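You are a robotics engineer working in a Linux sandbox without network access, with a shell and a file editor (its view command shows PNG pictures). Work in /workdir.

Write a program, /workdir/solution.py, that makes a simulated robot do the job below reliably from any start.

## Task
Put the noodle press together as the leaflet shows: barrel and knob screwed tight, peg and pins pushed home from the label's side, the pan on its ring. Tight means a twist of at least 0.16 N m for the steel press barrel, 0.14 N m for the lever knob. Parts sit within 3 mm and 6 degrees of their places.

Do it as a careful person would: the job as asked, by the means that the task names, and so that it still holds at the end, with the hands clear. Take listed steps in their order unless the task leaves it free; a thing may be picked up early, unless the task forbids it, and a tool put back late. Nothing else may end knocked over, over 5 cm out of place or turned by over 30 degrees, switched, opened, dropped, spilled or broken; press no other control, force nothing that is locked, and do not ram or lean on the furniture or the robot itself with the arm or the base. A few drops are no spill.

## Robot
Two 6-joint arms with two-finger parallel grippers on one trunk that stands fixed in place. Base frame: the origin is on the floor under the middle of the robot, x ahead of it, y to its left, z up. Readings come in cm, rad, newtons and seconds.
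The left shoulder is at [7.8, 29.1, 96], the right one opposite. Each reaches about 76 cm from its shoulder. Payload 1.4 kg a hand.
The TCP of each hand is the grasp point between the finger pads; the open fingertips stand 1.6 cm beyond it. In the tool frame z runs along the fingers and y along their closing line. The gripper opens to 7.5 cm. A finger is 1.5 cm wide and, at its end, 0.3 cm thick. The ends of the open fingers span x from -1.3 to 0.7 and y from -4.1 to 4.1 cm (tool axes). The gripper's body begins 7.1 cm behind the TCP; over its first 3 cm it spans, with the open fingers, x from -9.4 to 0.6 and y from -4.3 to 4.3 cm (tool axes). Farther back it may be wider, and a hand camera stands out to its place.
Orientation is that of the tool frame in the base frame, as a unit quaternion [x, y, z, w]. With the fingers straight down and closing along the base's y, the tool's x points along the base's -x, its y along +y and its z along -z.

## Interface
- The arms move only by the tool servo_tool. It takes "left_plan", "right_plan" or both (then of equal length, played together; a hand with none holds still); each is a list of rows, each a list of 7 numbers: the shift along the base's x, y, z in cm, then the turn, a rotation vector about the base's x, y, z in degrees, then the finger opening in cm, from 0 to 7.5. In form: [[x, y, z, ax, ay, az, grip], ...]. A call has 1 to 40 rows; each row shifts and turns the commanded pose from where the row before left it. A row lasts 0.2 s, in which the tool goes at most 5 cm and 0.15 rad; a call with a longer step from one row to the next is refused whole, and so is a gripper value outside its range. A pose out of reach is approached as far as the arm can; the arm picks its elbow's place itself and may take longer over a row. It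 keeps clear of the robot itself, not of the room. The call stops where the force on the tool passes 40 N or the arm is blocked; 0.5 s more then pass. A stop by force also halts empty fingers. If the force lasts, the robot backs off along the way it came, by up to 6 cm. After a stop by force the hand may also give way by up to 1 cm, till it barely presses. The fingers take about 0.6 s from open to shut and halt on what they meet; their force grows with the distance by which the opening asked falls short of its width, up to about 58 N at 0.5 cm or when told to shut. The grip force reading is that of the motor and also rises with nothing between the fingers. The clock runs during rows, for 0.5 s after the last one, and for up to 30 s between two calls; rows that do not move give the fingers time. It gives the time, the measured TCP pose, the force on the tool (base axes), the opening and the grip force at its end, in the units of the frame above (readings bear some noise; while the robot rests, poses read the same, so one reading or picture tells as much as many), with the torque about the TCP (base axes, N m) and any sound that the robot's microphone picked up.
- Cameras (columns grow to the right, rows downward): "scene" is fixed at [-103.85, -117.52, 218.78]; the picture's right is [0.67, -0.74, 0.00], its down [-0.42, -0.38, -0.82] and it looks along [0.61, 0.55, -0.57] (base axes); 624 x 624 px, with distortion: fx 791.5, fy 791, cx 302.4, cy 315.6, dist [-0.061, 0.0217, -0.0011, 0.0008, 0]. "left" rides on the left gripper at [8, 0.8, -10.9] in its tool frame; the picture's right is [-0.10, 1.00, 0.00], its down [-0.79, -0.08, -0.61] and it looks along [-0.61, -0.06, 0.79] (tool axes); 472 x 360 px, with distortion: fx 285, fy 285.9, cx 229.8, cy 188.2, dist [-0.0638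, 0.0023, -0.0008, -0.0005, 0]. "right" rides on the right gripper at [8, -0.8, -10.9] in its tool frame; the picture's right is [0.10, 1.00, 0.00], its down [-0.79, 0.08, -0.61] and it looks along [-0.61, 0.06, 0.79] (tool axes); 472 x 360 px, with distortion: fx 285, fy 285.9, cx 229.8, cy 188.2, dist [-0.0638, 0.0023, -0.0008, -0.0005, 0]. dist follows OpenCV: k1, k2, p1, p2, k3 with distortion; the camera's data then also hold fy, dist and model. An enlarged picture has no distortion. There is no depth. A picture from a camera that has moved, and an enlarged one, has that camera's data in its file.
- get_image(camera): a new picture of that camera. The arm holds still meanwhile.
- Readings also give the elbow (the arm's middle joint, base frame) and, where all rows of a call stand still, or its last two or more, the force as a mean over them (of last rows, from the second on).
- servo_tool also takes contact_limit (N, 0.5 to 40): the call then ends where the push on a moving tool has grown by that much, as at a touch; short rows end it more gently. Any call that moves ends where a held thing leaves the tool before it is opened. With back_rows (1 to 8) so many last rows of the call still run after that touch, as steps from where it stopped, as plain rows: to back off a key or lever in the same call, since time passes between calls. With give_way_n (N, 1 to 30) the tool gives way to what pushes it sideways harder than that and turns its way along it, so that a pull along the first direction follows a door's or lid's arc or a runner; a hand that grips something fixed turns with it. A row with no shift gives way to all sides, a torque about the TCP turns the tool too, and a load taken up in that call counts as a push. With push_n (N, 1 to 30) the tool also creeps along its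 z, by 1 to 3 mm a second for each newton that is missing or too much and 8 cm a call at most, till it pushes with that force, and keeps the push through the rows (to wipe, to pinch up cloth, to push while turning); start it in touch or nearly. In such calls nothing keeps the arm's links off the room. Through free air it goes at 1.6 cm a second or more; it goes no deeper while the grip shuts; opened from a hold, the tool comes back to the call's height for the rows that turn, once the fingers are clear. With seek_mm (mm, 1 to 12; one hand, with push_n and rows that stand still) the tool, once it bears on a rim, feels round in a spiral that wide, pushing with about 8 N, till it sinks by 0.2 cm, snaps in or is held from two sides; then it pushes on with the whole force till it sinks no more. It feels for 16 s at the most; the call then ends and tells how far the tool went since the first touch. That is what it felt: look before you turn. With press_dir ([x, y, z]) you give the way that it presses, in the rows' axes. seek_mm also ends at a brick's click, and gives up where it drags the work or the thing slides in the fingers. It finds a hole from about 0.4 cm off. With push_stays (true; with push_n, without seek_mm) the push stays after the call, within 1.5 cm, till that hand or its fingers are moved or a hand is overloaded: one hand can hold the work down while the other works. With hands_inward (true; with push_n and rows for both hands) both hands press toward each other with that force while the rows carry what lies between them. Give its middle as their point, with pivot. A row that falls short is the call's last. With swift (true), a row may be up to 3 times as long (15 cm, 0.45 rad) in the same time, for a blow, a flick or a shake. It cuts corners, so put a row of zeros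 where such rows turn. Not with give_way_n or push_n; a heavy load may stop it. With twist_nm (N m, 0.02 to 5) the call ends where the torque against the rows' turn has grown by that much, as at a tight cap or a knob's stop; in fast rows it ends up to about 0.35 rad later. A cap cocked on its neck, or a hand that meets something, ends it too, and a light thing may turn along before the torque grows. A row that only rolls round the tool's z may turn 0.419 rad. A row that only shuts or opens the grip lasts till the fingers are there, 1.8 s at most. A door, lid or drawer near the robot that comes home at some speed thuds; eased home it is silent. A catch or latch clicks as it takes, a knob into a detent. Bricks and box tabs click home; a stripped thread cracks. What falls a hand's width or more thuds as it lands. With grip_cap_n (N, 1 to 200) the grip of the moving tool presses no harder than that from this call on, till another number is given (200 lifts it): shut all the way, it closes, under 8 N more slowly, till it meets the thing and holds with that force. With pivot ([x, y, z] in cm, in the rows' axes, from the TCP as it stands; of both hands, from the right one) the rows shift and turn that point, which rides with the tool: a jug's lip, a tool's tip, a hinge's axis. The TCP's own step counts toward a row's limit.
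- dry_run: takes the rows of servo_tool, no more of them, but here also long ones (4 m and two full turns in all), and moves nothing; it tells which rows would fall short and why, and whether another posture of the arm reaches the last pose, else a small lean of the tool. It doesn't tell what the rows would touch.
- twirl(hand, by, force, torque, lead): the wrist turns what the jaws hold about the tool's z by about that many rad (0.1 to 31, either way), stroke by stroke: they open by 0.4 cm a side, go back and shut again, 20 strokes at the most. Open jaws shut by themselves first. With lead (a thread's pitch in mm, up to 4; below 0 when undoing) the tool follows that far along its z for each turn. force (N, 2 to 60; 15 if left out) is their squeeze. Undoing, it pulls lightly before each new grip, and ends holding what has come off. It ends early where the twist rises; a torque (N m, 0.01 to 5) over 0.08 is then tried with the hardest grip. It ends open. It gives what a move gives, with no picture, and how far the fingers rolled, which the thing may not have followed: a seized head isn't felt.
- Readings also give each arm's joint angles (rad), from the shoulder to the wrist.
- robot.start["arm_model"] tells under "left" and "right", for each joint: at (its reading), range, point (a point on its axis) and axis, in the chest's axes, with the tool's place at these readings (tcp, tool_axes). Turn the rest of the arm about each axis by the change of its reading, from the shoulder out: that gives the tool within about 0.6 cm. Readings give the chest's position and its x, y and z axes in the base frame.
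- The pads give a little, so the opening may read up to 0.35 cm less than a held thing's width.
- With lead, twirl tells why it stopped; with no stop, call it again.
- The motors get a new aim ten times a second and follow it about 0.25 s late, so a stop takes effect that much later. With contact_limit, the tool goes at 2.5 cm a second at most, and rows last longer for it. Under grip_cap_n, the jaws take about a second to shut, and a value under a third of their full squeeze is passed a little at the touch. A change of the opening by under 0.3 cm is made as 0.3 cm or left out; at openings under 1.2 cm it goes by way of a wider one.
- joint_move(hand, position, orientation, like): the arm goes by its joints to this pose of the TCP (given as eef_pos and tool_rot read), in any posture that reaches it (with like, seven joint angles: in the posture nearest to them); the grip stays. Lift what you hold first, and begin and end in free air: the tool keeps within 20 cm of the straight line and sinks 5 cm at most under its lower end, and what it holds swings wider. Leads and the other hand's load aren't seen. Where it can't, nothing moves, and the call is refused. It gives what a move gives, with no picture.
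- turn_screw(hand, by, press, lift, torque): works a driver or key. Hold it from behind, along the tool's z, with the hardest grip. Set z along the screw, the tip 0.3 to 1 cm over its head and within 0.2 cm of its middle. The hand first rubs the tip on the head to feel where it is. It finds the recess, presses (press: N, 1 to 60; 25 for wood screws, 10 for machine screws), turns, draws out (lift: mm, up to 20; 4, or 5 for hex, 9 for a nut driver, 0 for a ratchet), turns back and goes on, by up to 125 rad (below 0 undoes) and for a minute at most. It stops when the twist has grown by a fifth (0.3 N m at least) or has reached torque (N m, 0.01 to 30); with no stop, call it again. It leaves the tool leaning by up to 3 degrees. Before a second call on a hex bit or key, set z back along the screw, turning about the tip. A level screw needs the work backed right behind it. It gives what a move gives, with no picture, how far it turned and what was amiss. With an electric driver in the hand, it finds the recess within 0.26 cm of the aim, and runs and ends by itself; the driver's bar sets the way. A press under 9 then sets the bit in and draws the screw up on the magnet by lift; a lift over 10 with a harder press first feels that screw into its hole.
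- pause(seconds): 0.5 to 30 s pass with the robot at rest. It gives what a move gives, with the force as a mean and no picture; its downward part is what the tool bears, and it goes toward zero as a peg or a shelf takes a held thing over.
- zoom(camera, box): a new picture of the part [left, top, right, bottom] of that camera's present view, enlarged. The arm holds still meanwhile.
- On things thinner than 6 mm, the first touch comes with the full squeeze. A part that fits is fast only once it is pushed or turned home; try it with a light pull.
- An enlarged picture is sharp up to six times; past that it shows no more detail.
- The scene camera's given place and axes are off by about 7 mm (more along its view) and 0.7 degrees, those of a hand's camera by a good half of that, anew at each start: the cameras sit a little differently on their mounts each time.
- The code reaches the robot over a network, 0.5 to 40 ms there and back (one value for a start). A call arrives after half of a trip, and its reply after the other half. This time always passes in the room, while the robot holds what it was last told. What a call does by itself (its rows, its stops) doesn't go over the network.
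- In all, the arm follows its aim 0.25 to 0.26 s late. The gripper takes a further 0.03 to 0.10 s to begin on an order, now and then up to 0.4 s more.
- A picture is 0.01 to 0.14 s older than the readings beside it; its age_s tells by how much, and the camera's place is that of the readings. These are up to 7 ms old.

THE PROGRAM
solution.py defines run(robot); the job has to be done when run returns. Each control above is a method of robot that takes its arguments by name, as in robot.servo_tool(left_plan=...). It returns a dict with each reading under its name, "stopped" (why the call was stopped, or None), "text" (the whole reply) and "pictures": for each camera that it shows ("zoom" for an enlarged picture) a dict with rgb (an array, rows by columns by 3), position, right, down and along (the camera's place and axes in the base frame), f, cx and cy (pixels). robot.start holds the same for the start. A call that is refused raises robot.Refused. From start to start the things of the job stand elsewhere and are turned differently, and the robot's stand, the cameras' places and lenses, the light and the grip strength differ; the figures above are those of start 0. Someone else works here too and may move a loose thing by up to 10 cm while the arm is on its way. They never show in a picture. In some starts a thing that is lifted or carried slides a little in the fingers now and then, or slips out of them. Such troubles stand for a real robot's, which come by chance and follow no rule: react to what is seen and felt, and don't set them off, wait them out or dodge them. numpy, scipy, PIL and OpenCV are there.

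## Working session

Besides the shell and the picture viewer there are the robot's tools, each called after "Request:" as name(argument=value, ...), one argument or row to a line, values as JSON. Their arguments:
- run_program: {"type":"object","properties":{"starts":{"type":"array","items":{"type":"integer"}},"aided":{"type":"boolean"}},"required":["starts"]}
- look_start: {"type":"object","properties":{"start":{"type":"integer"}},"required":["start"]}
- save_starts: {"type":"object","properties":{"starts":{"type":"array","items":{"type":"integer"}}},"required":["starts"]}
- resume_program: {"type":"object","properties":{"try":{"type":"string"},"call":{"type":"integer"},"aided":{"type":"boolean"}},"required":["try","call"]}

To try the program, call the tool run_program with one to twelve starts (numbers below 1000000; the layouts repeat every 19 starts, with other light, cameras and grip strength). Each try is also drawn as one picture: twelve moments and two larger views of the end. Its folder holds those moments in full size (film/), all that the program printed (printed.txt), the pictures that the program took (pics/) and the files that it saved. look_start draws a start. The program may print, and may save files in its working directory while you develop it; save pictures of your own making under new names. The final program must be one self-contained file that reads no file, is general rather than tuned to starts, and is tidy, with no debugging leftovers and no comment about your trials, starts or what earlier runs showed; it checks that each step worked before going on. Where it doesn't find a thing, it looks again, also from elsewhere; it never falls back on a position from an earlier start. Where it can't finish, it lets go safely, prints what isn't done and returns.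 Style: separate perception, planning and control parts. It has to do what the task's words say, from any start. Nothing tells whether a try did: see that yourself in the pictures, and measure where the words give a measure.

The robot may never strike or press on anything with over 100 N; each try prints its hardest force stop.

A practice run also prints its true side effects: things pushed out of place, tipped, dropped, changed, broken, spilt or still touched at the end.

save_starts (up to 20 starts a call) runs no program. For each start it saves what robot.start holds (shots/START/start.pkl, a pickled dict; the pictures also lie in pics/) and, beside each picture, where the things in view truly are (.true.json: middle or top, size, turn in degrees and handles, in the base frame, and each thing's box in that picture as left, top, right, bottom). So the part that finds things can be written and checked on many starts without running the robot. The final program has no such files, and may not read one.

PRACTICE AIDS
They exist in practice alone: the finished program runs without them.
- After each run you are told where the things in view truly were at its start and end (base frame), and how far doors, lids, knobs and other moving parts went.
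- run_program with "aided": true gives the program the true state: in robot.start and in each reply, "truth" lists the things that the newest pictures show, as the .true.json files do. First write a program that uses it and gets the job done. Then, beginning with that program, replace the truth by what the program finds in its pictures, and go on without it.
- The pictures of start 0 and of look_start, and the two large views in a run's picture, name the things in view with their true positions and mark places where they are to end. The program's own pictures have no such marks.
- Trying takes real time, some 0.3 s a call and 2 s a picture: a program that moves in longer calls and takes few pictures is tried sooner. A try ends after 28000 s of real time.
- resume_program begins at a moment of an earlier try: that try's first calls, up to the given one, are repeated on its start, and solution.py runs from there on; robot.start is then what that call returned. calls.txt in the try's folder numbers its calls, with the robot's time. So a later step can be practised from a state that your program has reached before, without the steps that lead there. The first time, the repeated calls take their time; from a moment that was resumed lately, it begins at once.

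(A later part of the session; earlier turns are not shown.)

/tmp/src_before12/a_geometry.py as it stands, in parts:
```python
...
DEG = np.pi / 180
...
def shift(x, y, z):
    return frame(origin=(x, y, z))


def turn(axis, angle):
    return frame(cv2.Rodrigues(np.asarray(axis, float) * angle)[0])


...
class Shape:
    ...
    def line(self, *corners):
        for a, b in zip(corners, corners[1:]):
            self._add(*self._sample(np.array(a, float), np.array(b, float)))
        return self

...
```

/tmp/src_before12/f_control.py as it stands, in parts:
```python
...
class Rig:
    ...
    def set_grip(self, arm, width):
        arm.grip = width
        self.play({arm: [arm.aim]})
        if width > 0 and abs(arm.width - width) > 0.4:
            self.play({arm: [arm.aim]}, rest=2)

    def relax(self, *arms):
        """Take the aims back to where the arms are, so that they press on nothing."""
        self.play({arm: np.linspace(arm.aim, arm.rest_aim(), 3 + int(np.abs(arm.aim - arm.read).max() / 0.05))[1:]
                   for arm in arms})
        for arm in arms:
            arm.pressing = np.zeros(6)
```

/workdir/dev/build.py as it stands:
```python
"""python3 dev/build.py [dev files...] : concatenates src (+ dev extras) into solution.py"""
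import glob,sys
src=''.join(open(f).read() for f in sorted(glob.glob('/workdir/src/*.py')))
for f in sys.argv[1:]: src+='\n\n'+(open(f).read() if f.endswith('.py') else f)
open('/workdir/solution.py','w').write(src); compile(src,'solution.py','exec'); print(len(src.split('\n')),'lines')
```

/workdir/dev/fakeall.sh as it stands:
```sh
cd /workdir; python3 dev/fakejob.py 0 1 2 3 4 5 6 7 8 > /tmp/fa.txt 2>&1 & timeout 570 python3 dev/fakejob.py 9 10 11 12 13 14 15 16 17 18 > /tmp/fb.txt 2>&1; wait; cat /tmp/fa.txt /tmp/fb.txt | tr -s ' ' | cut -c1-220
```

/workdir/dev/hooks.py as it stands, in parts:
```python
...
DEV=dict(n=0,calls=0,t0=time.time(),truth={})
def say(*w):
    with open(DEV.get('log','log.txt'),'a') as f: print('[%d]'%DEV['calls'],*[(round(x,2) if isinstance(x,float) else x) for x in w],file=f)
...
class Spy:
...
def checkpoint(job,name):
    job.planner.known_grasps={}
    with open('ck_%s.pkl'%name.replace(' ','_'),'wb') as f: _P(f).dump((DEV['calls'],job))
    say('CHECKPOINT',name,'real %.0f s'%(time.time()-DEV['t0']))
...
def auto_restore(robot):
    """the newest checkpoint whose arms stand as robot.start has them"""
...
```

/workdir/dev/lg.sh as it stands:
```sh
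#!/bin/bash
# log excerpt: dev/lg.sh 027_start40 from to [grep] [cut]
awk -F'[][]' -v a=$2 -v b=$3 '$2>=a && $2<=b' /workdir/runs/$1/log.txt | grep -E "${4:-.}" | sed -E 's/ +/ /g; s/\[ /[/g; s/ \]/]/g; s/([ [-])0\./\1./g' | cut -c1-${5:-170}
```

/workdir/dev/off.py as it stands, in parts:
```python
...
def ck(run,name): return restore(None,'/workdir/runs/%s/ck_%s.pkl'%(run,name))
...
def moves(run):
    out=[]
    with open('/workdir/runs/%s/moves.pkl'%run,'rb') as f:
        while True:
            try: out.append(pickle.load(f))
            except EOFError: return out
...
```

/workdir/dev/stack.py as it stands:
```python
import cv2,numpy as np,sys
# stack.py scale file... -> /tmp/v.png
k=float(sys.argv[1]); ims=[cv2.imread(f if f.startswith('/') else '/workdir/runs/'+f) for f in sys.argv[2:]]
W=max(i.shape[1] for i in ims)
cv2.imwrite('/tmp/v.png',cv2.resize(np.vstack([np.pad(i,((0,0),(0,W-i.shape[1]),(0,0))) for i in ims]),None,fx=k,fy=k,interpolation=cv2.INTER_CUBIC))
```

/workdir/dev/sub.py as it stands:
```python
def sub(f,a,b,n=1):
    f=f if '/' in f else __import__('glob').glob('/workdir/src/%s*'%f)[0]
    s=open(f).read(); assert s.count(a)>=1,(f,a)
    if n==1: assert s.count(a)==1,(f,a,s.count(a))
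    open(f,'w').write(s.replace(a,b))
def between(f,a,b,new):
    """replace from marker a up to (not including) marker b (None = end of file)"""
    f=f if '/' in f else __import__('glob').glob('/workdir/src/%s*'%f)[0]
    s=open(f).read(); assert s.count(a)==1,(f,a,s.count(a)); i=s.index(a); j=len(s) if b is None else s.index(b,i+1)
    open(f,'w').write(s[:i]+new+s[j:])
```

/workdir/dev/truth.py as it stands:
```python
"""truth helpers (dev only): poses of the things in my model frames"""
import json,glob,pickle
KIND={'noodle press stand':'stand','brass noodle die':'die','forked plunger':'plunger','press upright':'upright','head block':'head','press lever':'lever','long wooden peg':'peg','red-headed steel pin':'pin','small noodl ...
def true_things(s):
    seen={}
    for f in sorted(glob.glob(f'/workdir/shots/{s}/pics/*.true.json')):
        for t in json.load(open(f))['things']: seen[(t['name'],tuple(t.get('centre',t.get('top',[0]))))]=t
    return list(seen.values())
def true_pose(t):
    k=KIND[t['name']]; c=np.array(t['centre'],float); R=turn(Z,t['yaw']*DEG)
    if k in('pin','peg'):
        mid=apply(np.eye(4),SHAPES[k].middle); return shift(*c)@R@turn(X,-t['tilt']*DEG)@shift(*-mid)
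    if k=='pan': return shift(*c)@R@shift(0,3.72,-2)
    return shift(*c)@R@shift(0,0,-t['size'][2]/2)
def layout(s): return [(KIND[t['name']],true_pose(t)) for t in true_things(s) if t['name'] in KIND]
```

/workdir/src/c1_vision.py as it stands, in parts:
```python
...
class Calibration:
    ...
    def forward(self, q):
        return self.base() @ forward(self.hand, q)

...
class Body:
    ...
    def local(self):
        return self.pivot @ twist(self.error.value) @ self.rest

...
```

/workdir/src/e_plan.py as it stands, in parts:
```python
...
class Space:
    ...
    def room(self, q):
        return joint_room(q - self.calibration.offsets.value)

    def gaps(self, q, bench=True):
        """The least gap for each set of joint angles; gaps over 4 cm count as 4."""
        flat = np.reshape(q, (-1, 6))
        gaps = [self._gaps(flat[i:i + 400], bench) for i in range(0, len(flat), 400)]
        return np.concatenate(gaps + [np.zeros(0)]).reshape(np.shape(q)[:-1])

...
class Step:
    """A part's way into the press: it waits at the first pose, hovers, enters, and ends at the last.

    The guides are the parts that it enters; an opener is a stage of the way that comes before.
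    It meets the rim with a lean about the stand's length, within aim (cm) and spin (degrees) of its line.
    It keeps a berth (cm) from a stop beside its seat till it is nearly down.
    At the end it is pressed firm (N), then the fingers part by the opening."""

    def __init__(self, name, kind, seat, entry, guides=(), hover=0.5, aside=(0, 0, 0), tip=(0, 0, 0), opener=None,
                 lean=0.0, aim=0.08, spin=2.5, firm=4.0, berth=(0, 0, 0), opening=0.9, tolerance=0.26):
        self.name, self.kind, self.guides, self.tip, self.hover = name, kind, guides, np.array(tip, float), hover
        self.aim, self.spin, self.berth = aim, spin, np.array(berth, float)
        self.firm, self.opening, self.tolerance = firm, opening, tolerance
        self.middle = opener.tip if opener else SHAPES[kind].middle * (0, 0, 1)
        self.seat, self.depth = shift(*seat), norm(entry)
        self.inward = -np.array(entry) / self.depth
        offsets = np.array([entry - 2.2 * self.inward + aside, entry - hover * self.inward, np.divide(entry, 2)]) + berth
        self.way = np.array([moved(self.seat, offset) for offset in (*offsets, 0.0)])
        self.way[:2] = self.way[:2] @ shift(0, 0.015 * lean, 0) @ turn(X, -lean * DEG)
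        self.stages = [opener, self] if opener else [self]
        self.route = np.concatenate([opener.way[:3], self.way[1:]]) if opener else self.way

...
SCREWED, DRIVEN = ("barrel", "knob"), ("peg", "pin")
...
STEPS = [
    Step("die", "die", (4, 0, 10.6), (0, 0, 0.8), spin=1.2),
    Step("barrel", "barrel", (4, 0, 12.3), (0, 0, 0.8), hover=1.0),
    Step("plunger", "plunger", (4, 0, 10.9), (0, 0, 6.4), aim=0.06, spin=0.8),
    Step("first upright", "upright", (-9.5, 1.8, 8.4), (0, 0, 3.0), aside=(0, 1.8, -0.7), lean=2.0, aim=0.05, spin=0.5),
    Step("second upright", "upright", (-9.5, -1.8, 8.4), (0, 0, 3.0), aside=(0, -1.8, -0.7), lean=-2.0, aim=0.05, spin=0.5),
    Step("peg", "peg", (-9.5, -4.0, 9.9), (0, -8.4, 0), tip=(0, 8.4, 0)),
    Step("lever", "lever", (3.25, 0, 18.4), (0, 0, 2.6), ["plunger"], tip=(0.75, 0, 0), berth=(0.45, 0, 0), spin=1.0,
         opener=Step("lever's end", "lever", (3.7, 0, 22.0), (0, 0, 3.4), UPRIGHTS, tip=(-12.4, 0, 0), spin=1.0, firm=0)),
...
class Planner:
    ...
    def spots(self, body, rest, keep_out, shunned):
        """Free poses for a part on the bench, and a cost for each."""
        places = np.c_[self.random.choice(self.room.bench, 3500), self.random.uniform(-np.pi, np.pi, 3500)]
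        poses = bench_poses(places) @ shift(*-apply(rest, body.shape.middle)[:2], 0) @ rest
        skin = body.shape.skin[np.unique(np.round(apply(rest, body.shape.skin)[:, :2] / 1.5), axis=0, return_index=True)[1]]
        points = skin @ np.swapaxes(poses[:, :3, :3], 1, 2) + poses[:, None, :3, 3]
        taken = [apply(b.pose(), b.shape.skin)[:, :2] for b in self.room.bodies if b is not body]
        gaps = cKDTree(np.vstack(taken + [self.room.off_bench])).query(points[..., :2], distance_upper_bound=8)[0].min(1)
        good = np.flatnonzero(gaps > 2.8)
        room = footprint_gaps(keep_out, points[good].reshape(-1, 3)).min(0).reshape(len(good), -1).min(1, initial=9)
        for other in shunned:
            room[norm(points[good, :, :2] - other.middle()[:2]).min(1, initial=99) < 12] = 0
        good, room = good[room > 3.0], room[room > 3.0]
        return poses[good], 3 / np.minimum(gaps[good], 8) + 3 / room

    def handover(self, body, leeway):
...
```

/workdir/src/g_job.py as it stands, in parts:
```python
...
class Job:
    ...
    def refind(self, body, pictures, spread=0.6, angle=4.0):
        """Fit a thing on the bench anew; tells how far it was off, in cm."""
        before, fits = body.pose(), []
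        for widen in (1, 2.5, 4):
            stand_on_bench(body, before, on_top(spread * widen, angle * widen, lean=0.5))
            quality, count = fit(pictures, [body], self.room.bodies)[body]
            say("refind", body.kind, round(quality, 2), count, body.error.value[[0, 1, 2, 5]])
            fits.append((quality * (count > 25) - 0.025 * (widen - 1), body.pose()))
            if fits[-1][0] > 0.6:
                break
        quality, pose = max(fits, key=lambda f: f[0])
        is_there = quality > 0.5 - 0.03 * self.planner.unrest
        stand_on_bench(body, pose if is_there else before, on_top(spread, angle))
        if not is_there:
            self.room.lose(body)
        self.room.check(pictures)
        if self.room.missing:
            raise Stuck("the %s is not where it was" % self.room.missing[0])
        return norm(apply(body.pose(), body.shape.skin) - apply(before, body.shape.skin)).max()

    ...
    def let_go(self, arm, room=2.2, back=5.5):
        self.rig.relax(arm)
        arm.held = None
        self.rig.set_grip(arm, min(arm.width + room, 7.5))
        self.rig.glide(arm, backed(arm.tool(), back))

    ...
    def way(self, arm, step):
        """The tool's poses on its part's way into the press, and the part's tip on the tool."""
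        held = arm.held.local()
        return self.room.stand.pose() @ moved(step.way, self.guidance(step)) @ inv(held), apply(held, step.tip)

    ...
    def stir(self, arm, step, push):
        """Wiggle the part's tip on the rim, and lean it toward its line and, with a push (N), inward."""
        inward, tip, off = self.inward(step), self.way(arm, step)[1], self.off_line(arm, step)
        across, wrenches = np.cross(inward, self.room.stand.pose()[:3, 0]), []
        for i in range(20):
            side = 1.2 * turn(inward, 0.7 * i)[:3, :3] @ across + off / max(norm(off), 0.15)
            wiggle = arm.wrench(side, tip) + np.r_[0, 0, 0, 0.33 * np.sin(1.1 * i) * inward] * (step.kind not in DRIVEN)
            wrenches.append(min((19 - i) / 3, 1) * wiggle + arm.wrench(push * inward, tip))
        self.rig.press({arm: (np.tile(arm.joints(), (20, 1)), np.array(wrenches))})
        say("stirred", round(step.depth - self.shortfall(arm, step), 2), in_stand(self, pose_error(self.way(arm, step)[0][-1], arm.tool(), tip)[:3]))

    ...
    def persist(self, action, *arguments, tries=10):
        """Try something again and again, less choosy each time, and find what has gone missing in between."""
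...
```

View /tmp/v.png

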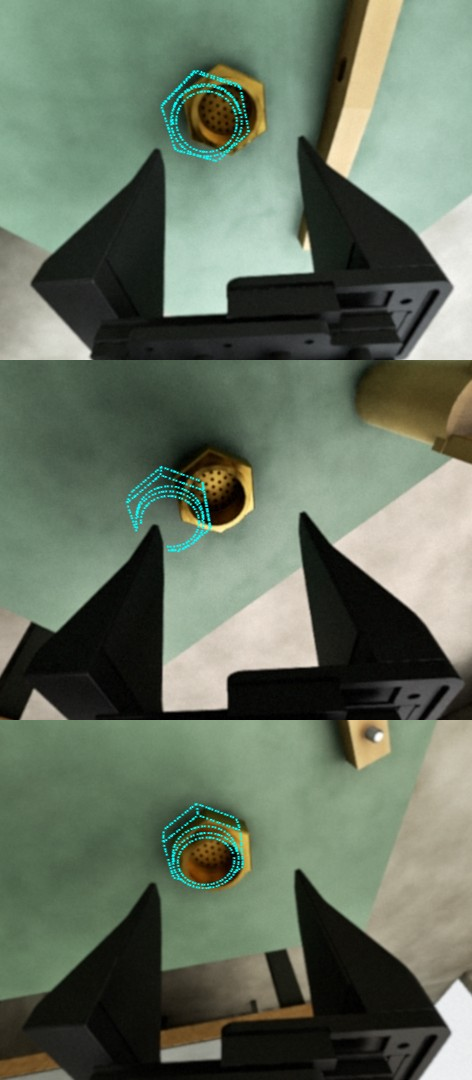

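```bash
cd /workdir; cat src/f_control.py; cat > /tmp/b1.py <<'E'
exec(open('/workdir/dev/off.py').read())
for run,a,b in (('039_start74',99,106),('039_start78',125,131),('039_start80',81,87),('039_start70',1071,1077)):
    job=ck(run,'cal'); c=job.arms['left'].calibration
    for m in moves(run):
        if a<=m['call']<=b and m['hand']=='left':
            print(run,m['call'],c.forward(m['read'])[:3,3].round(2),'aim',c.forward(m['aims'][-1])[:3,3].round(2),len(m['aims']),m['read'].round(2),round(m['width'],1))
E
python3 /tmp/b1.py
```

```text
# ======================================================================================
# Control
# ======================================================================================

STIFFNESS = np.array([80.0, 80.0, 80.0, 10.0, 10.0, 10.0])
DEAD_BAND = np.array([0.006, 0.020, 0.014, 0.016, 0.016, 0.011])
JOINT_SETS = np.array(list(itertools.product((0.0, 1.0), repeat=6)))[1:]


class Arm:
    """One arm's state. Each joint trails its aim by a bias and, either way, by its friction.

    The doubt that the robot's commanded pose still matches the aim grows with each move."""

    def __init__(self, hand, reply):
        self.hand, self.calibration = hand, Calibration(hand)
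        self.bias, self.friction, self.heading = np.zeros(6), DEAD_BAND.copy(), np.zeros(6)
        self.grip, self.aim, self.pressing = 7.5, None, np.zeros(6)
        self.held, self.held_width, self.weight, self.doubt = None, 0.0, 0.0, 0.0
        self.tool_read = self.read = self.width = self.stance = None
        self.note(reply)
        self.camera = inv(forward(hand, self.read)) @ camera_pose(reply["pictures"][hand])

    def note(self, reply):
        hand = self.hand
        tool = frame(Rotation.from_quat(reply[hand + "_tool_rot"]).as_matrix(), reply[hand + "_eef_pos"])
        self.width, self.torque = reply[hand + "_grip_width"], np.array(reply[hand + "_torque"])
        self.force = np.array(reply.get(hand + "_mean force", reply[hand + "_contact_force"]))
        read, trust = np.delete(reply[hand + "_joint angles"], 2), np.repeat([0.07, 1.0], 3)
        slopes = jacobian(hand, read) * trust[:, None]
        miss = pose_error(forward(hand, read), tool) * trust
        self.read, self.tool_read = read + np.linalg.solve(slopes.T @ slopes + 0.7 * np.eye(6), slopes.T @ miss), tool
        if self.aim is None:
            self.aim = self.read.copy()
        self.stance = Stance(self.calibration, self.read, self.strain(), self.width)

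    def strain(self):
        return np.clip(2 * (self.aim - self.read - self.bias) / self.friction, -1, 1)

    def joints(self):
        return self.stance.joints()

    def tool(self):
        return self.calibration.forward(self.joints())

    def holds(self):
        return self.width > 0.3 * self.held_width

    def yield_to(self, q, force, torque=np.zeros(3), point=np.zeros(3)):
        """How far the aims have to lead for the tool to exert a force (N) and torque (N m)."""
        return jacobian(self.hand, q, point).T @ np.r_[np.asarray(force) / 100, torque] / STIFFNESS

    def wrench(self, force, point):
        """A force at a point on the tool, as a force and a torque about the TCP."""
        return np.r_[force, np.cross(self.tool()[:3, :3] @ point, force) / 100]

    def lead(self, q):
        """What the aims need beyond friction to keep the arm at q with its load."""
        if self.held is None:
            return self.bias
        middle = apply(self.held.local(), self.held.shape.middle)
        return self.bias + self.yield_to(q, self.weight * Z, point=middle)

    def aims_along(self, path, wrenches=np.zeros(6), ease=False):
        """Aims for rows of true joint angles and of wrenches.

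        A joint that need not move keeps its aim, or is eased so that it does not break loose by itself."""
        aims, aim, reached = [], self.aim - self.pressing, self.joints()
        if ease:
            aim = np.clip(aim, self.rest_aim() - 0.55 * self.friction, self.rest_aim() + 0.55 * self.friction)
        wrenches = np.broadcast_to(wrenches, np.shape(path))
        self.heading = np.zeros(6)
        for i, q in enumerate(path):
            ahead = path[min(i + 2, len(path) - 1)] - reached
            moves = (np.abs(ahead) > 0.0012) | (self.heading * (q - reached) > 0)
            self.heading = np.where(moves, np.sign(np.where(np.abs(q - reached) > 0.002, q - reached, ahead)), self.heading)
            wanted = self.calibration.read_joints(q, self.heading) + self.lead(q) + self.friction * self.heading
            aim, reached = np.where(moves, wanted, aim), np.where(moves, q, reached)
            self.pressing = self.yield_to(q, wrenches[i, :3], wrenches[i, 3:]) if wrenches[i].any() else np.zeros(6)
            aims.append(aim + self.pressing)
        return np.array(aims)

    def learn(self, before):
        """After a move through free air, correct bias and friction by how far the joints trail."""
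        trail = self.aim - self.read - self.lead(self.joints()) - self.friction * self.heading
        stuck = np.abs(self.read - before) < 0.0015
        self.doubt += 2.0 * (np.abs(trail * self.heading) > 0.012 + DEAD_BAND).any()
        trail = np.clip(trail + 0.002 * stuck * self.heading, -0.02, 0.02) * np.abs(self.heading)
        self.bias = np.clip(self.bias + 0.45 * trail, -1.5 * DEAD_BAND, 1.5 * DEAD_BAND)
        self.friction = np.clip(self.friction + 0.15 * trail * self.heading, 0.4 * DEAD_BAND, 2 * DEAD_BAND)

    def rest_aim(self):
        return self.read + self.lead(self.joints())


def rows_between(a, b, grip):
    step = pose_error(a, b)
    count = int(max(norm(step[:3]) / 4.8, norm(step[3:]) / 0.145)) + 1
    return [[*map(float, step[:3] / count), *map(float, step[3:] / count / DEG), float(grip)]] * count


def paced(hand, corners, speed):
    """Joint angles for each row along a path that slows down at its corners."""
    path = []
    for a, b in zip(corners, corners[1:]):
        tools = forward(hand, np.linspace(a, b, 9))
        steps = np.array([pose_error(s, t) for s, t in zip(tools, tools[1:])])
        rows = max(8 * norm(steps[:, :3]).max() / 4.0, 8 * norm(steps[:, 3:]).max() / 0.125, np.abs(b - a).max() / 0.12)
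        count = int(rows / speed + 2.5)
        pace = np.minimum(np.minimum(np.arange(count), np.arange(count)[::-1]) + 1, 3)
        path += list(a + np.outer(np.cumsum(pace) / pace.sum(), b - a))


class Rig:
    """The robot: both arms and the cameras."""

    def __init__(self, robot):
        self.robot = robot
        self.arms = {hand: Arm(hand, robot.start) for hand in HANDS}
        self.scene_mount = Unknown(spread6((0.8, 0.8, 1.5), 0.8))

    def other(self, arm):
        return self.arms[HANDS[1 - HANDS.index(arm.hand)]]

    def note(self, reply):
        for arm in self.arms.values():
            arm.note(reply)

    def as_picture(self, data, camera):
        stances = {hand: arm.stance for hand, arm in self.arms.items()}
        if camera == "scene":
            return Picture(data, camera, stances, self.scene_mount)
        arm = self.arms[camera]
        return Picture(data, camera, stances, arm.calibration.mount, forward(camera, arm.read))

    def picture(self, camera, box=None):
        if box is None:
            reply, name = self.robot.get_image(camera=camera), camera
        else:
            reply, name = self.robot.zoom(camera=camera, box=[int(v) for v in box]), "zoom"
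        return self.as_picture(reply["pictures"][name], camera)

    def close_up(self, picture, point, span=15.0):
        """An enlarged part of a picture that has just been taken, about span cm wide around a point."""
        seen = apply(inv(picture.pose()), point)
        half = np.clip(span / 2 * picture.focal[0] / seen[2], 60, 150) * picture.size / picture.size[0]
        middle = np.clip(picture.project(seen), half, picture.size - half)
        return self.picture(picture.camera, np.r_[middle - half, middle + half])

    def play(self, aims, rest=0, **stops):
        """Send rows of joint aims to one arm or both. A stop raises Halted."""
        plans = {}
        for arm, joints in aims.items():
            joints = np.clip(np.vstack([arm.aim, joints]), JOINT_LOW + 0.005, JOINT_HIGH - 0.005)
            tools, arm.aim = forward(arm.hand, joints), joints[-1]
            arm.doubt += np.abs(np.diff(joints, axis=0)).max(1).sum() / 6
            plans[arm] = [row for a, b in zip(tools, tools[1:]) for row in rows_between(a, b, arm.grip)]
        length = max(len(rows) for rows in plans.values()) + rest
        for arm, rows in plans.items():
            rows += [[0.0] * 6 + [float(arm.grip)]] * (length - len(rows))
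        for i in range(0, length, 40):
            reply = self.robot.servo_tool(**{arm.hand + "_plan": rows[i:i + 40] for arm, rows in plans.items()}, **stops)
            self.note(reply)
            if reply["stopped"]:
                for arm in self.arms.values():
                    arm.aim, arm.pressing, arm.doubt = arm.read.copy(), np.zeros(6), 2.0
                raise Halted(str(reply["stopped"]))

    def set_aim(self, arm, aim):
        """Rows only shift the commanded pose; a move by the joints sets it outright."""
        tool = forward(arm.hand, aim)
        with contextlib.suppress(self.robot.Refused):
            reply = self.robot.joint_move(hand=arm.hand, position=tool[:3, 3].tolist(), like=np.insert(aim, 2, 0).tolist(),
                                          orientation=Rotation.from_matrix(tool[:3, :3]).as_quat().tolist())
            say("set_aim", arm.hand, (1e3 * (aim - arm.read)).round(), (1e3 * (aim - np.delete(reply[arm.hand + "_joint angles"], 2))).round())
            arm.aim, arm.pressing, arm.doubt = aim, np.zeros(6), 2.0 * bool(reply["stopped"])
            self.note(reply)

    def follow(self, paths, free=True):
        """Move along rows of true joint angles; free says that nothing is being touched."""
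        before = {arm: arm.read for arm in paths}
        self.play({arm: arm.aims_along(path, ease=free) for arm, path in paths.items()}, rest=int(free))
        for arm in paths:
            if arm.held and not arm.holds():
                raise Halted("the %s has slipped out" % arm.held.kind)
            if free:
                arm.learn(before[arm])

    def travel(self, arm, corners):
        """A long move through free air."""
        arm.bias = 0.5 * arm.bias
        if arm.doubt >= 2:
            self.set_aim(arm, arm.rest_aim())
        self.follow({arm: paced(arm.hand, corners, 0.75 if arm.held else 1.0)})
        if arm.doubt >= 1 and np.abs(arm.joints() - corners[-1]).max() < 0.12:
            self.set_aim(arm, arm.aim)
        if np.abs(arm.joints() - corners[-1]).max() > 0.06:
            raise Halted("the %s arm has not arrived" % arm.hand)

    def line(self, arm, targets, pace=1.2):
        """True joint angles along straight lines of the tool, at most pace cm a row."""
        tools = [arm.tool()]
        for target in targets:
            step = pose_error(tools[-1], target)
            count = int(max(norm(step[:3]), 15 * norm(step[3:])) / pace + 1.5)
            t = np.arange(1, count + 1) / count
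            tools += [blend(tools[-1], target, share) for share in 0.6 * t + 0.2 * (1 - np.cos(np.pi * t))]
        path = arm.calibration.inverse(np.array(tools[1:]))
        if np.isnan(path).any():
            raise Stuck("out of the %s arm's reach" % arm.hand)
        return path

    def glide(self, arm, *targets, pace=1.2, free=True):
        self.follow({arm: self.line(arm, targets, pace)}, free)

    def settle(self, arm, target, point=np.zeros(3), within=0.1, angle=1.0, axis=Z, along=0.15, spin=None, tries=8):
        """Bring a point on the tool to its target by nudging the joints that help most.

        Along an axis, and for the spin about it, other tolerances may hold."""
        scale = np.eye(6) / np.repeat([within, angle * DEG], 3)
        scale[:3, :3] += np.outer(axis, axis) * (1 / along - 1 / within)
        scale[3:, 3:] += np.outer(axis, axis) * (1 / (spin or angle) - 1 / angle) / DEG
        for attempt in range(tries + 1):
            miss = scale @ pose_error(arm.tool(), target, point)
            if norm(miss) < 1 + 0.07 * attempt or attempt == tries:
                return norm(miss)
            slopes = scale @ jacobian(arm.hand, arm.joints(), point) * JOINT_SETS[:, None]
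            steps = np.linalg.pinv(slopes) @ miss
            jerks = (0.0025 + 0.0015 * (steps * arm.strain() <= 0)) * JOINT_SETS
            expected = norm(miss - (slopes @ steps[..., None])[..., 0]) ** 2 + ((slopes * jerks[:, None]) ** 2).sum((1, 2))
            expected += 3 * (np.abs(steps) < 0.0015).sum(1, where=JOINT_SETS > 0)
            step = steps[expected.argmin()]
            self.follow({arm: np.linspace(arm.joints(), arm.joints() + step, 2 + int(np.abs(step).max() / 0.03))[1:]})

    def nudge(self, arm, step):
        """Shift the joints' aims, whether or not the joints have followed so far."""
        self.play({arm: arm.aim + np.outer([0.5, 1.0], step)})

    def press(self, moves, **stops):
        """Move along rows of true joint angles against something that takes the given wrenches."""
        self.play({arm: arm.aims_along(path, wrenches) for arm, (path, wrenches) in moves.items()}, rest=1, **stops)

    def set_grip(self, arm, width):
        arm.grip = width
        self.play({arm: [arm.aim]})
        if width > 0 and abs(arm.width - width) > 0.4:
            self.play({arm: [arm.aim]}, rest=2)

    def relax(self, *arms):
        """Take the aims back to where the arms are, so that they press on nothing."""
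        self.play({arm: np.linspace(arm.aim, arm.rest_aim(), 3 + int(np.abs(arm.aim - arm.read).max() / 0.05))[1:]
                   for arm in arms})
        for arm in arms:
            arm.pressing = np.zeros(6)
039_start74 99 [44.21 64.11 80.14] aim [44.9  63.61 79.67] 74 [-0.87  1.08  0.93  1.09  1.42  1.53] 4.8
039_start74 101 [44.37 64.22 77.14] aim [44.58 63.87 76.19] 4 [-0.86  1.13  0.96  1.02  1.43  1.54] 4.8
039_start74 102 [44.21 64.07 76.69] aim [44.52 63.91 76.44] 1 [-0.86  1.13  0.97  1.01  1.43  1.54] 4.8
039_start74 103 [44.19 64.07 76.11] aim [44.38 63.74 75.11] 4 [-0.86  1.14  0.97  1.    1.43  1.54] 4.8
039_start74 104 [43.26 61.24 76.73] aim [43.3  59.97 76.5 ] 2 [-0.87  1.14  0.97  1.12  1.35  1.55] 4.8
039_start74 105 [43.09 61.14 76.72] aim [43.3  59.97 76.5 ] 1 [-0.87  1.14  0.97  1.13  1.35  1.55] 7.0
039_start74 106 [41.94 62.34 80.76] aim [41.64 62.82 80.84] 6 [-0.88  1.07  0.93  1.23  1.4   1.51] 7.0
039_start78 125 [34.91 68.32 80.53] aim [35.1  69.14 80.45] 22 [-1.03  0.94  1.17  1.03  1.56  1.59] 4.8
039_start78 127 [35.22 67.91 77.36] aim [35.32 67.52 76.54] 4 [-1.01  0.99  1.21  0.94  1.57  1.58] 4.8
039_start78 128 [35.23 67.93 76.85] aim [35.34 67.53 75.61] 4 [-1.01  1.    1.21  0.93  1.57  1.58] 4.8
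039_start78 129 [34.51 65.32 77.16] aim [34.04 63.65 76.81] 2 [-1.02  1.    1.21  1.04  1.52  1.59] 4.8
039_start78 130 [34.12 64.25 77.16] aim [34.04 63.65 76.81] 1 [-1.02  1.    1.22  1.08  1.51  1.59] 7.0
039_start78 131 [34.06 64.94 82.26] aim [34.18 65.58 83.91] 6 [-1.02  0.96  1.08  1.26  1.51  1.58] 7.0
039_start80 81 [38.59 64.69 80.14] aim [38.28 65.14 79.25] 20 [-0.84  0.98  1.08  0.98  1.7   0.75] 4.8
039_start80 83 [38.89 64.8  77.04] aim [38.86 64.54 76.14] 4 [-0.83  1.03  1.11  0.89  1.7   0.74] 4.8
039_start80 84 [38.94 64.85 76.42] aim [38.9  64.58 75.2 ] 4 [-0.83  1.04  1.11  0.87  1.71  0.74] 4.8
039_start80 85 [37.35 63.94 76.64] aim [35.44 62.83 76.2 ] 2 [-0.83  1.04  1.11  0.95  1.74  0.73] 4.8
039_start80 86 [36.26 63.28 76.78] aim [35.44 62.83 76.2 ] 1 [-0.83  1.04  1.11  1.    1.76  0.72] 7.0
039_start80 87 [37.03 62.36 81.95] aim [37.52 62.75 83.6 ] 6 [-0.81  0.97  1.03  1.16  1.76  0.75] 7.0
039_start70 1071 [36.01 59.24 81.32] aim [35.69 59.48 80.38] 31 [-0.82  0.62  1.66  0.8   1.74  1.62] 1.6
039_start70 1073 [36.09 59.4  78.23] aim [35.97 59.21 77.46] 3 [-0.82  0.69  1.68  0.72  1.74  1.63] 1.6
039_start70 1074 [36.16 59.4  77.75] aim [35.97 59.19 76.68] 3 [-0.82  0.7   1.69  0.7   1.74  1.63] 1.6
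039_start70 1075 [35.46 58.   77.78] aim [35.15 57.25 77.64] 2 [-0.82  0.7   1.69  0.77  1.71  1.62] 1.6
039_start70 1076 [35.23 57.57 77.81] aim [35.15 57.25 77.64] 1 [-0.82  0.7   1.69  0.78  1.7   1.62] 3.7
039_start70 1077 [36.1  57.34 83.32] aim [36.98 57.56 84.83] 6 [-0.8   0.62  1.58  0.98  1.7   1.64] 3.7
```

```bash
cd /workdir
cat > /tmp/e2.py <<'E'
exec(open('/workdir/dev/sub.py').read())
sub('g', """        self.rig.relax(arm)
        arm.held = None
        self.rig.set_grip(arm, min""", """        arm.held = None
        self.rig.relax(arm)
        self.rig.set_grip(arm, min""")
sub('g', "turn(inward, 0.7 * i)", "turn(inward, 0.7 * abs(i - 9))")
sub('e', "It meets the rim with a lean about the stand's length, within aim (cm) and spin (degrees) of its line.",
 "It meets the rim with a lean (degrees about x and y), within aim (cm) and spin (degrees) of its line.")
sub('e', "lean=0.0, aim=0.08", "lean=(0, 0), aim=0.08")
sub('e', """        self.way[:2] = self.way[:2] @ shift(0, 0.015 * lean, 0) @ turn(X, -lean * DEG)
""", """        leaning = shift(0, -0.015 * lean[0], 0) @ turn(X, lean[0] * DEG) @ turn(Y, lean[1] * DEG)
        self.way[:2] = self.way[:2] @ shift(*tip) @ leaning @ shift(*-self.tip)
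""")
sub('e', "aside=(0, 1.8, -0.7), lean=2.0,", "aside=(0, 1.8, -0.7), lean=(-2, 0),")
sub('e', "aside=(0, -1.8, -0.7), lean=-2.0,", "aside=(0, -1.8, -0.7), lean=(2, 0),")
sub('e', """tip=(0.75, 0, 0), berth=(0.45, 0, 0), spin=1.0,""", """tip=(-1.0, 0, 0), lean=(0, -7), berth=(0.45, 0, 0), spin=1.0,""")
sub('e', """        return poses[good], 3 / np.minimum(gaps[good], 8) + 3 / room
""", """        edge = cKDTree(self.room.off_bench).query(places[good, :2])[0]
        return poses[good], 3 / np.minimum(gaps[good], 8) + 3 / room + 14 / np.minimum(edge, 16)
""")
E
python3 /tmp/e2.py; cat dev/fake.py | head -70; python3 dev/stack.py 1.5 039_start74/fit_0664_pin.jpg 039_start76/fit_0753_pin.jpg
```

```text
"""offline stand-in for the robot: ideal motion, no pictures; perception is patched out"""
class FakeRobot:
    Refused=RuntimeError
    def __init__(s,start):
        s.start=start; s.T={h:frame(Rotation.from_quat(start[h+'_tool_rot']).as_matrix(),start[h+'_eef_pos']) for h in HANDS}; s.w={h:7.5 for h in HANDS}; s.time=0; s.hold={}; s.calls=0; s.pics=0
    def reply(s):
        r=dict(stopped=None,text='')
        for h in HANDS:
            T=s.T[h]; q=inverse(h,T); assert np.isfinite(q).all()
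            r.update({h+'_tool_rot':Rotation.from_matrix(T[:3,:3]).as_quat(),h+'_eef_pos':T[:3,3].copy(),h+'_grip_width':s.w[h],h+'_torque':np.zeros(3),h+'_contact_force':np.zeros(3),h+'_joint angles':np.insert(q,2,0)})
        return r
    def servo_tool(s,**k):
        s.calls+=1
        for h in HANDS:
            rows=k.get(h+'_plan',[]); assert len(rows)<=40
            for r in rows:
                assert norm(np.array(r[:3]))<=5 and norm(np.array(r[3:6]))*DEG<=.15 and 0<=r[6]<=7.5,r
                T=s.T[h]; s.T[h]=frame(cv2.Rodrigues(np.array(r[3:6])*DEG)[0]@T[:3,:3],T[:3,3]+r[:3]); s.w[h]=max(r[6],s.hold.get(h,0))
        s.time+=.5+.2*max(len(k.get(h+'_plan',[])) for h in HANDS)
        return s.reply()
    def joint_move(s,hand,position,orientation,like):
        s.calls+=1; s.T[hand]=frame(Rotation.from_quat(orientation).as_matrix(),position); return s.reply()
Job.look=lambda s,*a:None
Job.measure=lambda s,*a:0.9
Job.feel_in=lambda s,*a:True
def fake_job(s,start=None):
    global DEAD_BAND,WEIGHTS
    DEAD_BAND=np.full(6,1e-6); WEIGHTS={}
    robot=FakeRobot(pickle.load(open(f'/workdir/shots/{s}/start.pkl','rb'))); job=Job(robot); truth_room(job,true_things(s),0)
    def pic(*a,**k): robot.pics+=1
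    job.rig.picture=pic; grip=job.close_on; let=job.let_go
    def g(t): robot.hold[t.arm.hand]=t.width; grip(t)
    def l(arm,*a,**k): let(arm,*a,**k); robot.hold[arm.hand]=0
    job.close_on=g; job.let_go=l
    return robot,job
def fit(pictures,targets,bodies,*a,**k): return {b:(.9,100) for b in targets}
Arm.learn=lambda s,b:None
Arm.yield_to=lambda s,*a,**k:np.zeros(6)
```

View /tmp/v.png

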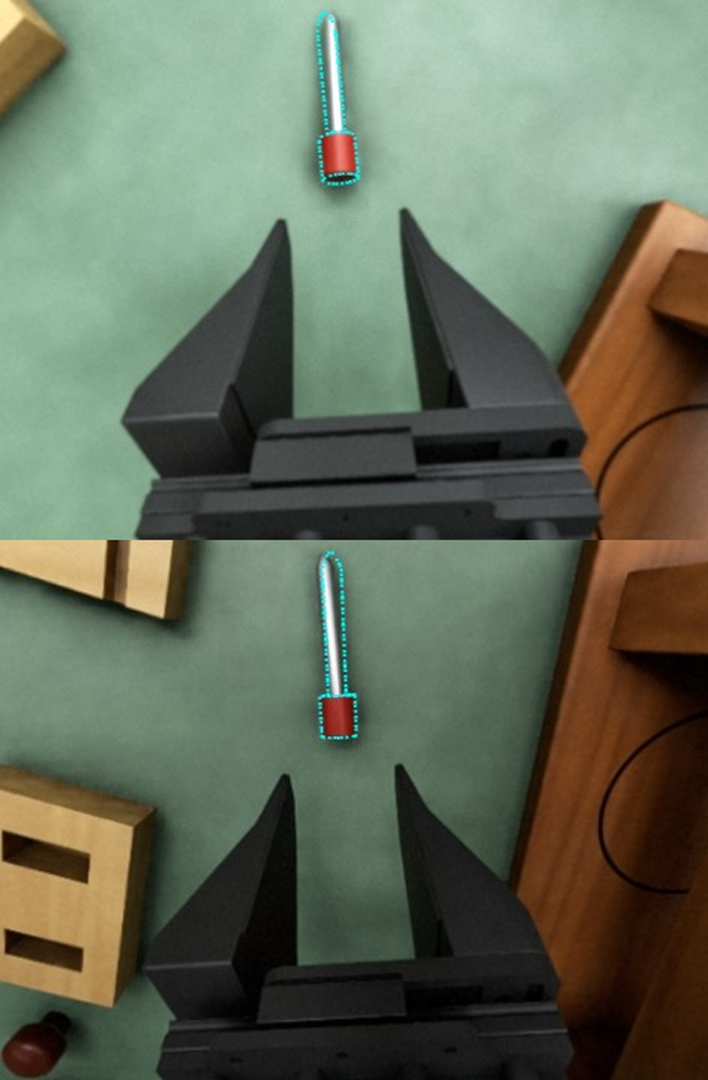

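```bash
cd /workdir; cat > /tmp/e3.py <<'E'
exec(open('/workdir/dev/sub.py').read())
sub('g', "is_there = quality > 0.5 - 0.03 * self.planner.unrest", "is_there = quality > (0.4 if body.kind in DRIVEN else 0.5) - 0.03 * self.planner.unrest")
E
python3 /tmp/e3.py; grep -n "SHINY" src/*.py; time bash dev/fakeall.sh
```

```text
src/c1_vision.py:131:SHINY = (0.2, 2.0, 2.0)
src/c1_vision.py:225:        slope = norm((profile[:, 2:] - profile[:, :-2]) * np.float32(SHINY if shiny else 1)) / 2
0 OK 17s calls 342 sim 685 upri leve peg die! | | | | upri | |0.5/89 | pin |0.3/99 pin |0.5/25 | knob | pan | 
1 OK 19s calls 343 sim 733 leve | | | | upri | peg |0.3/99 | pin |0.6/79 pin |0.6/79 PULL-head PULL-head head | knob | pan | 
2 OK 22s calls 368 sim 773 die upri leve pan | | | | upri | peg |0.5/89 | pin |0.5/89 pin! |0.6/79 head | knob | | 
3 OK 19s calls 345 sim 726 die upri leve | | | | | peg |0.2/108 | pin |0.6/79 pin |0.6/79 head | knob | pan | 
4 OK 19s calls 347 sim 759 die | barr | | upri | upri | peg! |0.5/89 | pin |0.5/89 pin |0.6/79 head | knob | | 
5 OK 17s calls 303 sim 676 leve | | | | | |0.5/89 | pin |0.5/89 pin |0.5/89 head | knob | | 
6 OK 21s calls 347 sim 713 die leve pin | | | | | peg |0.2/108 | |0.3/99 pin |0.5/25 PULL-head PULL-head head | knob | | 
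7 OK 17s calls 311 sim 669 leve | | | | upri | |0.2/108 | |0.3/99 pin |0.6/79 PULL-head PULL-head | knob | pan | 
8 OK 19s calls 340 sim 740 leve peg | | | | upri | |0.2/108 | pin |0.6/79 pin |0.6/79 head | knob | pan! | 
9 OK 19s calls 357 sim 734 knob upri | barr | | | | peg |0.2/108 leve | pin |0.6/79 pin |0.6/79 head | | | 
10 OK 18s calls 331 sim 705 upri leve barr | | | | upri | |0.2/108 | |0.3/99 pin |0.3/99 head | knob | | 
11 OK 20s calls 374 sim 752 die leve | barr | | | upri | peg |0.5/89 | pin |0.6/79 pin! |0.6/79 head | knob | pan | 
12 OK 18s calls 322 sim 675 plun leve peg pan | | | | | |0.5/89 | pin |0.5/89 pin |0.6/79 head | | | 
13 OK 16s calls 304 sim 652 leve! peg | | plun | | | |0.5/89 | pin |0.6/79 pin |0.6/79 | | pan | 
14 OK 18s calls 359 sim 789 upri upri leve? peg | | plun | | | |0.2/108 leve | |0.3/99 pin |0.6/79 head | knob | pan | 
15 OK 17s calls 324 sim 704 die | | | | | peg |0.5/89 leve | |0.2/108 pin |0.3/99 head | knob | pan | 
16 OK 17s calls 347 sim 728 leve pin | | | | | peg |0.5/89 | |0.6/79 pin |0.6/79 head | knob | pan | 
17 OK 19s calls 356 sim 765 die leve | | | | upri | peg |0.5/89 | pin |0.6/79 pin |0.6/79 head | knob | pan | 
18 OK 16s calls 337 sim 697 leve | | | | | peg |0.5/89 | pin |0.2/108 pin |0.5/89 PULL-head PULL-head head | | | 
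real	2m58.367s
user	5m43.773s
sys	0m3.941s
```

```bash
cd /workdir; grep -h "CHECKPOINT peg" runs/039_start{80,70,77}/log.txt; cat > dev/exp2.py <<'E'
def run(robot):
    robot=Spy(robot); job=auto_restore(robot); job.planner.unrest=0.0
    try:
        for step in STEPS[len(job.done):][:1]: job.persist(job.install,step,tries=2); checkpoint(job,step.name)
    except Exception as e: say(traceback.format_exc()); print(repr(e))
    print('END',DEV['calls'],len(job.done))
E
python3 dev/build.py dev/hooks.py dev/exp2.py
```

```text
[562] CHECKPOINT peg real 980 s
[505] CHECKPOINT peg real 921 s
[540] CHECKPOINT peg real 984 s
3132 lines
```

Request:
resume_program(
  try="039_start80",
  call=562,
)

```text
start 80: the program ran to its end; ended at 1058 s after 77 calls; force stops 0; side effects: none; picture: runs/040_start80/film.png
truly, at the start (base frame, cm): noodle press stand middle [49.9, 6.5, 83.9], turned 117.0 degrees; brass noodle die middle [47.2, 28.9, 75.2], turned -36.0 degrees; forked plunger middle [25.8, 5.2, 79.0], turned -130.0 degrees; press upright middle [55.0, -24.9, 82.5], turned 10.0 degrees; press upright middle [67.6, -25.1, 82.5], turned 175.0 degrees; head block middle [52.3, -33.3, 74.9], turned -176.0 degrees; press lever middle [32.6, 46.9, 75.3], turned 112.0 degrees; long wooden peg middle [35.9, -16.0, 75.6], turned -96.0 degrees; red-headed steel pin middle [34.8, -38.3, 74.6], turned -176.0 degrees; red-headed steel pin middle [43.8, -16.3, 74.6], turned -180.0 degrees; small noodle pan middle [56.5, 48.5, 76.0], turned -84.0 degrees; steel press barrel middle [63.4, 32.7, 76.5], turned 82.0 degrees; lever knob middle [70.3, -30.6, 75.7], turned 148.0 degrees; pin rest middle [34.5, -20.9, 75.0], turned -96.0 degrees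; slotted block middle [52.0, -17.0, 75.3], turned -90.0 degrees
truly, at the end (base frame, cm): noodle press stand middle [40.8, 23.1, 83.9], turned -156.0 degrees; brass noodle die middle [37.1, 21.5, 85.9], turned -98.0 degrees; forked plunger middle [37.1, 21.5, 90.0], turned 24.0 degrees; press upright middle [50.2, 25.3, 91.0], turned -156.0 degrees; press upright middle [48.8, 28.6, 91.0], turned 24.0 degrees; head block middle [52.3, -33.3, 74.9], turned -176.0 degrees; press lever middle [37.8, 21.9, 93.8], turned -156.0 degrees; long wooden peg middle [49.2, 27.6, 84.0], turned -156.0 degrees; red-headed steel pin middle [34.8, -38.3, 74.6], turned -176.0 degrees; red-headed steel pin middle [43.8, -16.3, 74.6], turned -180.0 degrees; small noodle pan middle [56.5, 48.5, 76.0], turned -84.0 degrees; steel press barrel middle [37.1, 21.5, 89.0], turned -62.0 degrees; lever knob middle [70.3, -30.6, 75.7], turned 148.0 degrees; noodle press leaflet middle [75.7, 6.4, 87.3], turned -91.0 degrees; slotted block middle [52.0, -17.0, 75.3], turned -90.0 degrees; pin rest middle [34.6, -21.0, 75.0], turned -96.0 degrees
END 639 7
```

```bash
cd /workdir; bash dev/lg.sh 040_start80 562 640 | grep -v "leads\|set_aim" | cut -c1-170
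```

```text
[562] resumed /workdir/runs/039_start80/ck_peg.pkl
[562] fetch lever left 1.65 [-.34 . -.94] eye 90
[565] refind lever .84 254 [.19 .12 .13 .]
[569] grip lever left 1.74 [-.06 -.04 .01 -. .01 -.]
[570] line up lever .72
[578] hold lever .74 .12 [.02 .01 .03 .01 .01 -.] down [.34 . .94]
[578] measure [(0.71, 229), (0.58, 605), (0.72, 397), (0.78, 639)] stand [-.11 -.07 .15 -. -. .] part [.03 .01 -.09 . -. -.] slack [-.01 -.1 -.08 . -. .] guides [-.01 .17
[584] measure [(0.7, 411), (0.59, 1209), (0.75, 795), (0.77, 1272)] stand [-. -.01 .16 -. -. -.] part [. .02 .01 . . -.] slack [.01 -.11 -.08 -. -. .] guides [-.01 .15 -.
[586] miss [-.05 .01 .] [.1 .02 .44] line [-.06 .05 -1.] 1 .78
[587] feel -.32 .06 [.04 .17 3.72]
[588] feel .01 -.0 [.02 .22 3.39]
[589] feel -.02 .22 [-.12 .24 3.42]
[590] feel -.01 .41 [-.12 .26 3.41]
[591] stirred .01 [-.16 .31 3.39]
[591] inserted lever's end False False short by 3.39
[598] hold lever .72 .19 [.02 -.04 .07 . .01 .] down [.35 -. .94]
[598] measure [(0.65, 250), (0.62, 511), (0.77, 129), (0.79, 702)] stand [.05 .02 .19 -. -. .] part [-.03 .02 -.08 -. -.01 -.] slack [.07 -.19 -.04 -. -. .] guides [.03 .
[606] measure [(0.66, 475), (0.62, 1022), (0.7, 303), (0.75, 1416)] stand [-.01 .03 .17 -. . .] part [.01 .03 .02 -. . -.] slack [.08 -.17 -.01 -. -. .] guides [.06 .09 .
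[606] miss [-.02 -.06 -.] [.12 .18 .09] line [-.07 .05 -1.] 1 .87
[607] feel -.51 .12 [.13 .14 3.91]
[608] feel -.16 -.0 [.13 .2 3.56]
[609] feel .17 -.0 [.1 .2 3.23]
[610] feel .17 .2 [.1 .18 3.23]
[611] feel .48 .0 [.02 .09 2.92]
[612] push .0 at [-.04 .15 1.91] [.1 .16 -.11] F [-3.81 3.98 2.8]
[613] push .2 at [-.1 .09 .91] [.09 .57 -.1] F [-3.85 3.67 1.4]
[614] push .4 at [-. -.03 -.35] [-.11 -.24 -.03] F [-.36 1.91 1.6]
[614] inserted lever's end True True short by -.35
[622] measure [(0.66, 618), (0.64, 662), (0.77, 1844)] stand [.04 .04 .16 -. . -.] part [-.02 .02 -.01 -. -. -.] slack [-.14 .01 -.03 . .01 -.] guides [.01 -.02 .03]
[622] miss [-.02 .05 -.] [-.48 .41 -.13] line [.02 -.02 -1.] 1 .78
[623] feel -.29 -.0 [.41 -.05 2.89]
[624] feel -.21 .11 [.45 -.04 2.81]
[625] feel .18 -.0 [.45 -.03 2.42]
[626] feel .18 .2 [.46 -. 2.42]
[627] feel .46 .0 [.48 .01 2.14]
[628] push .0 at [.38 -.01 1.12] [.53 .16 .31] F [-5.38 2.91 .8]
[629] push .2 at [-.01 -.01 .15] [.16 .11 .45] F [.84 -.58 1.7]
[630] push 4.2 at [-. -.01 -.05] [.08 .14 .39] F [-3. 1.11 8.1]
[631] push 4.2 at [-. .01 -.04] [.16 .12 .39] F [1.19 .47 6.8]
[632] snug [-.07 .04 -.01]
[632] inserted lever True True short by -.01
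[639] measure [(0.67, 411), (0.72, 610), (0.78, 856)] stand [. -.01 .04 . -. -.] part [-. -.05 .04 . . .01] slack [-. -.02 -.01 . . -.] guides [.03 -.02 .03]
[639] inspect lever .78 [-. -.14 .05] [.02 .04 .41]
[639] CHECKPOINT lever real 1045 s
```

```bash
cd /workdir; cp -r src /tmp/src_041; python3 dev/build.py dev/hooks.py dev/exp1.py
```

```text
3152 lines
```

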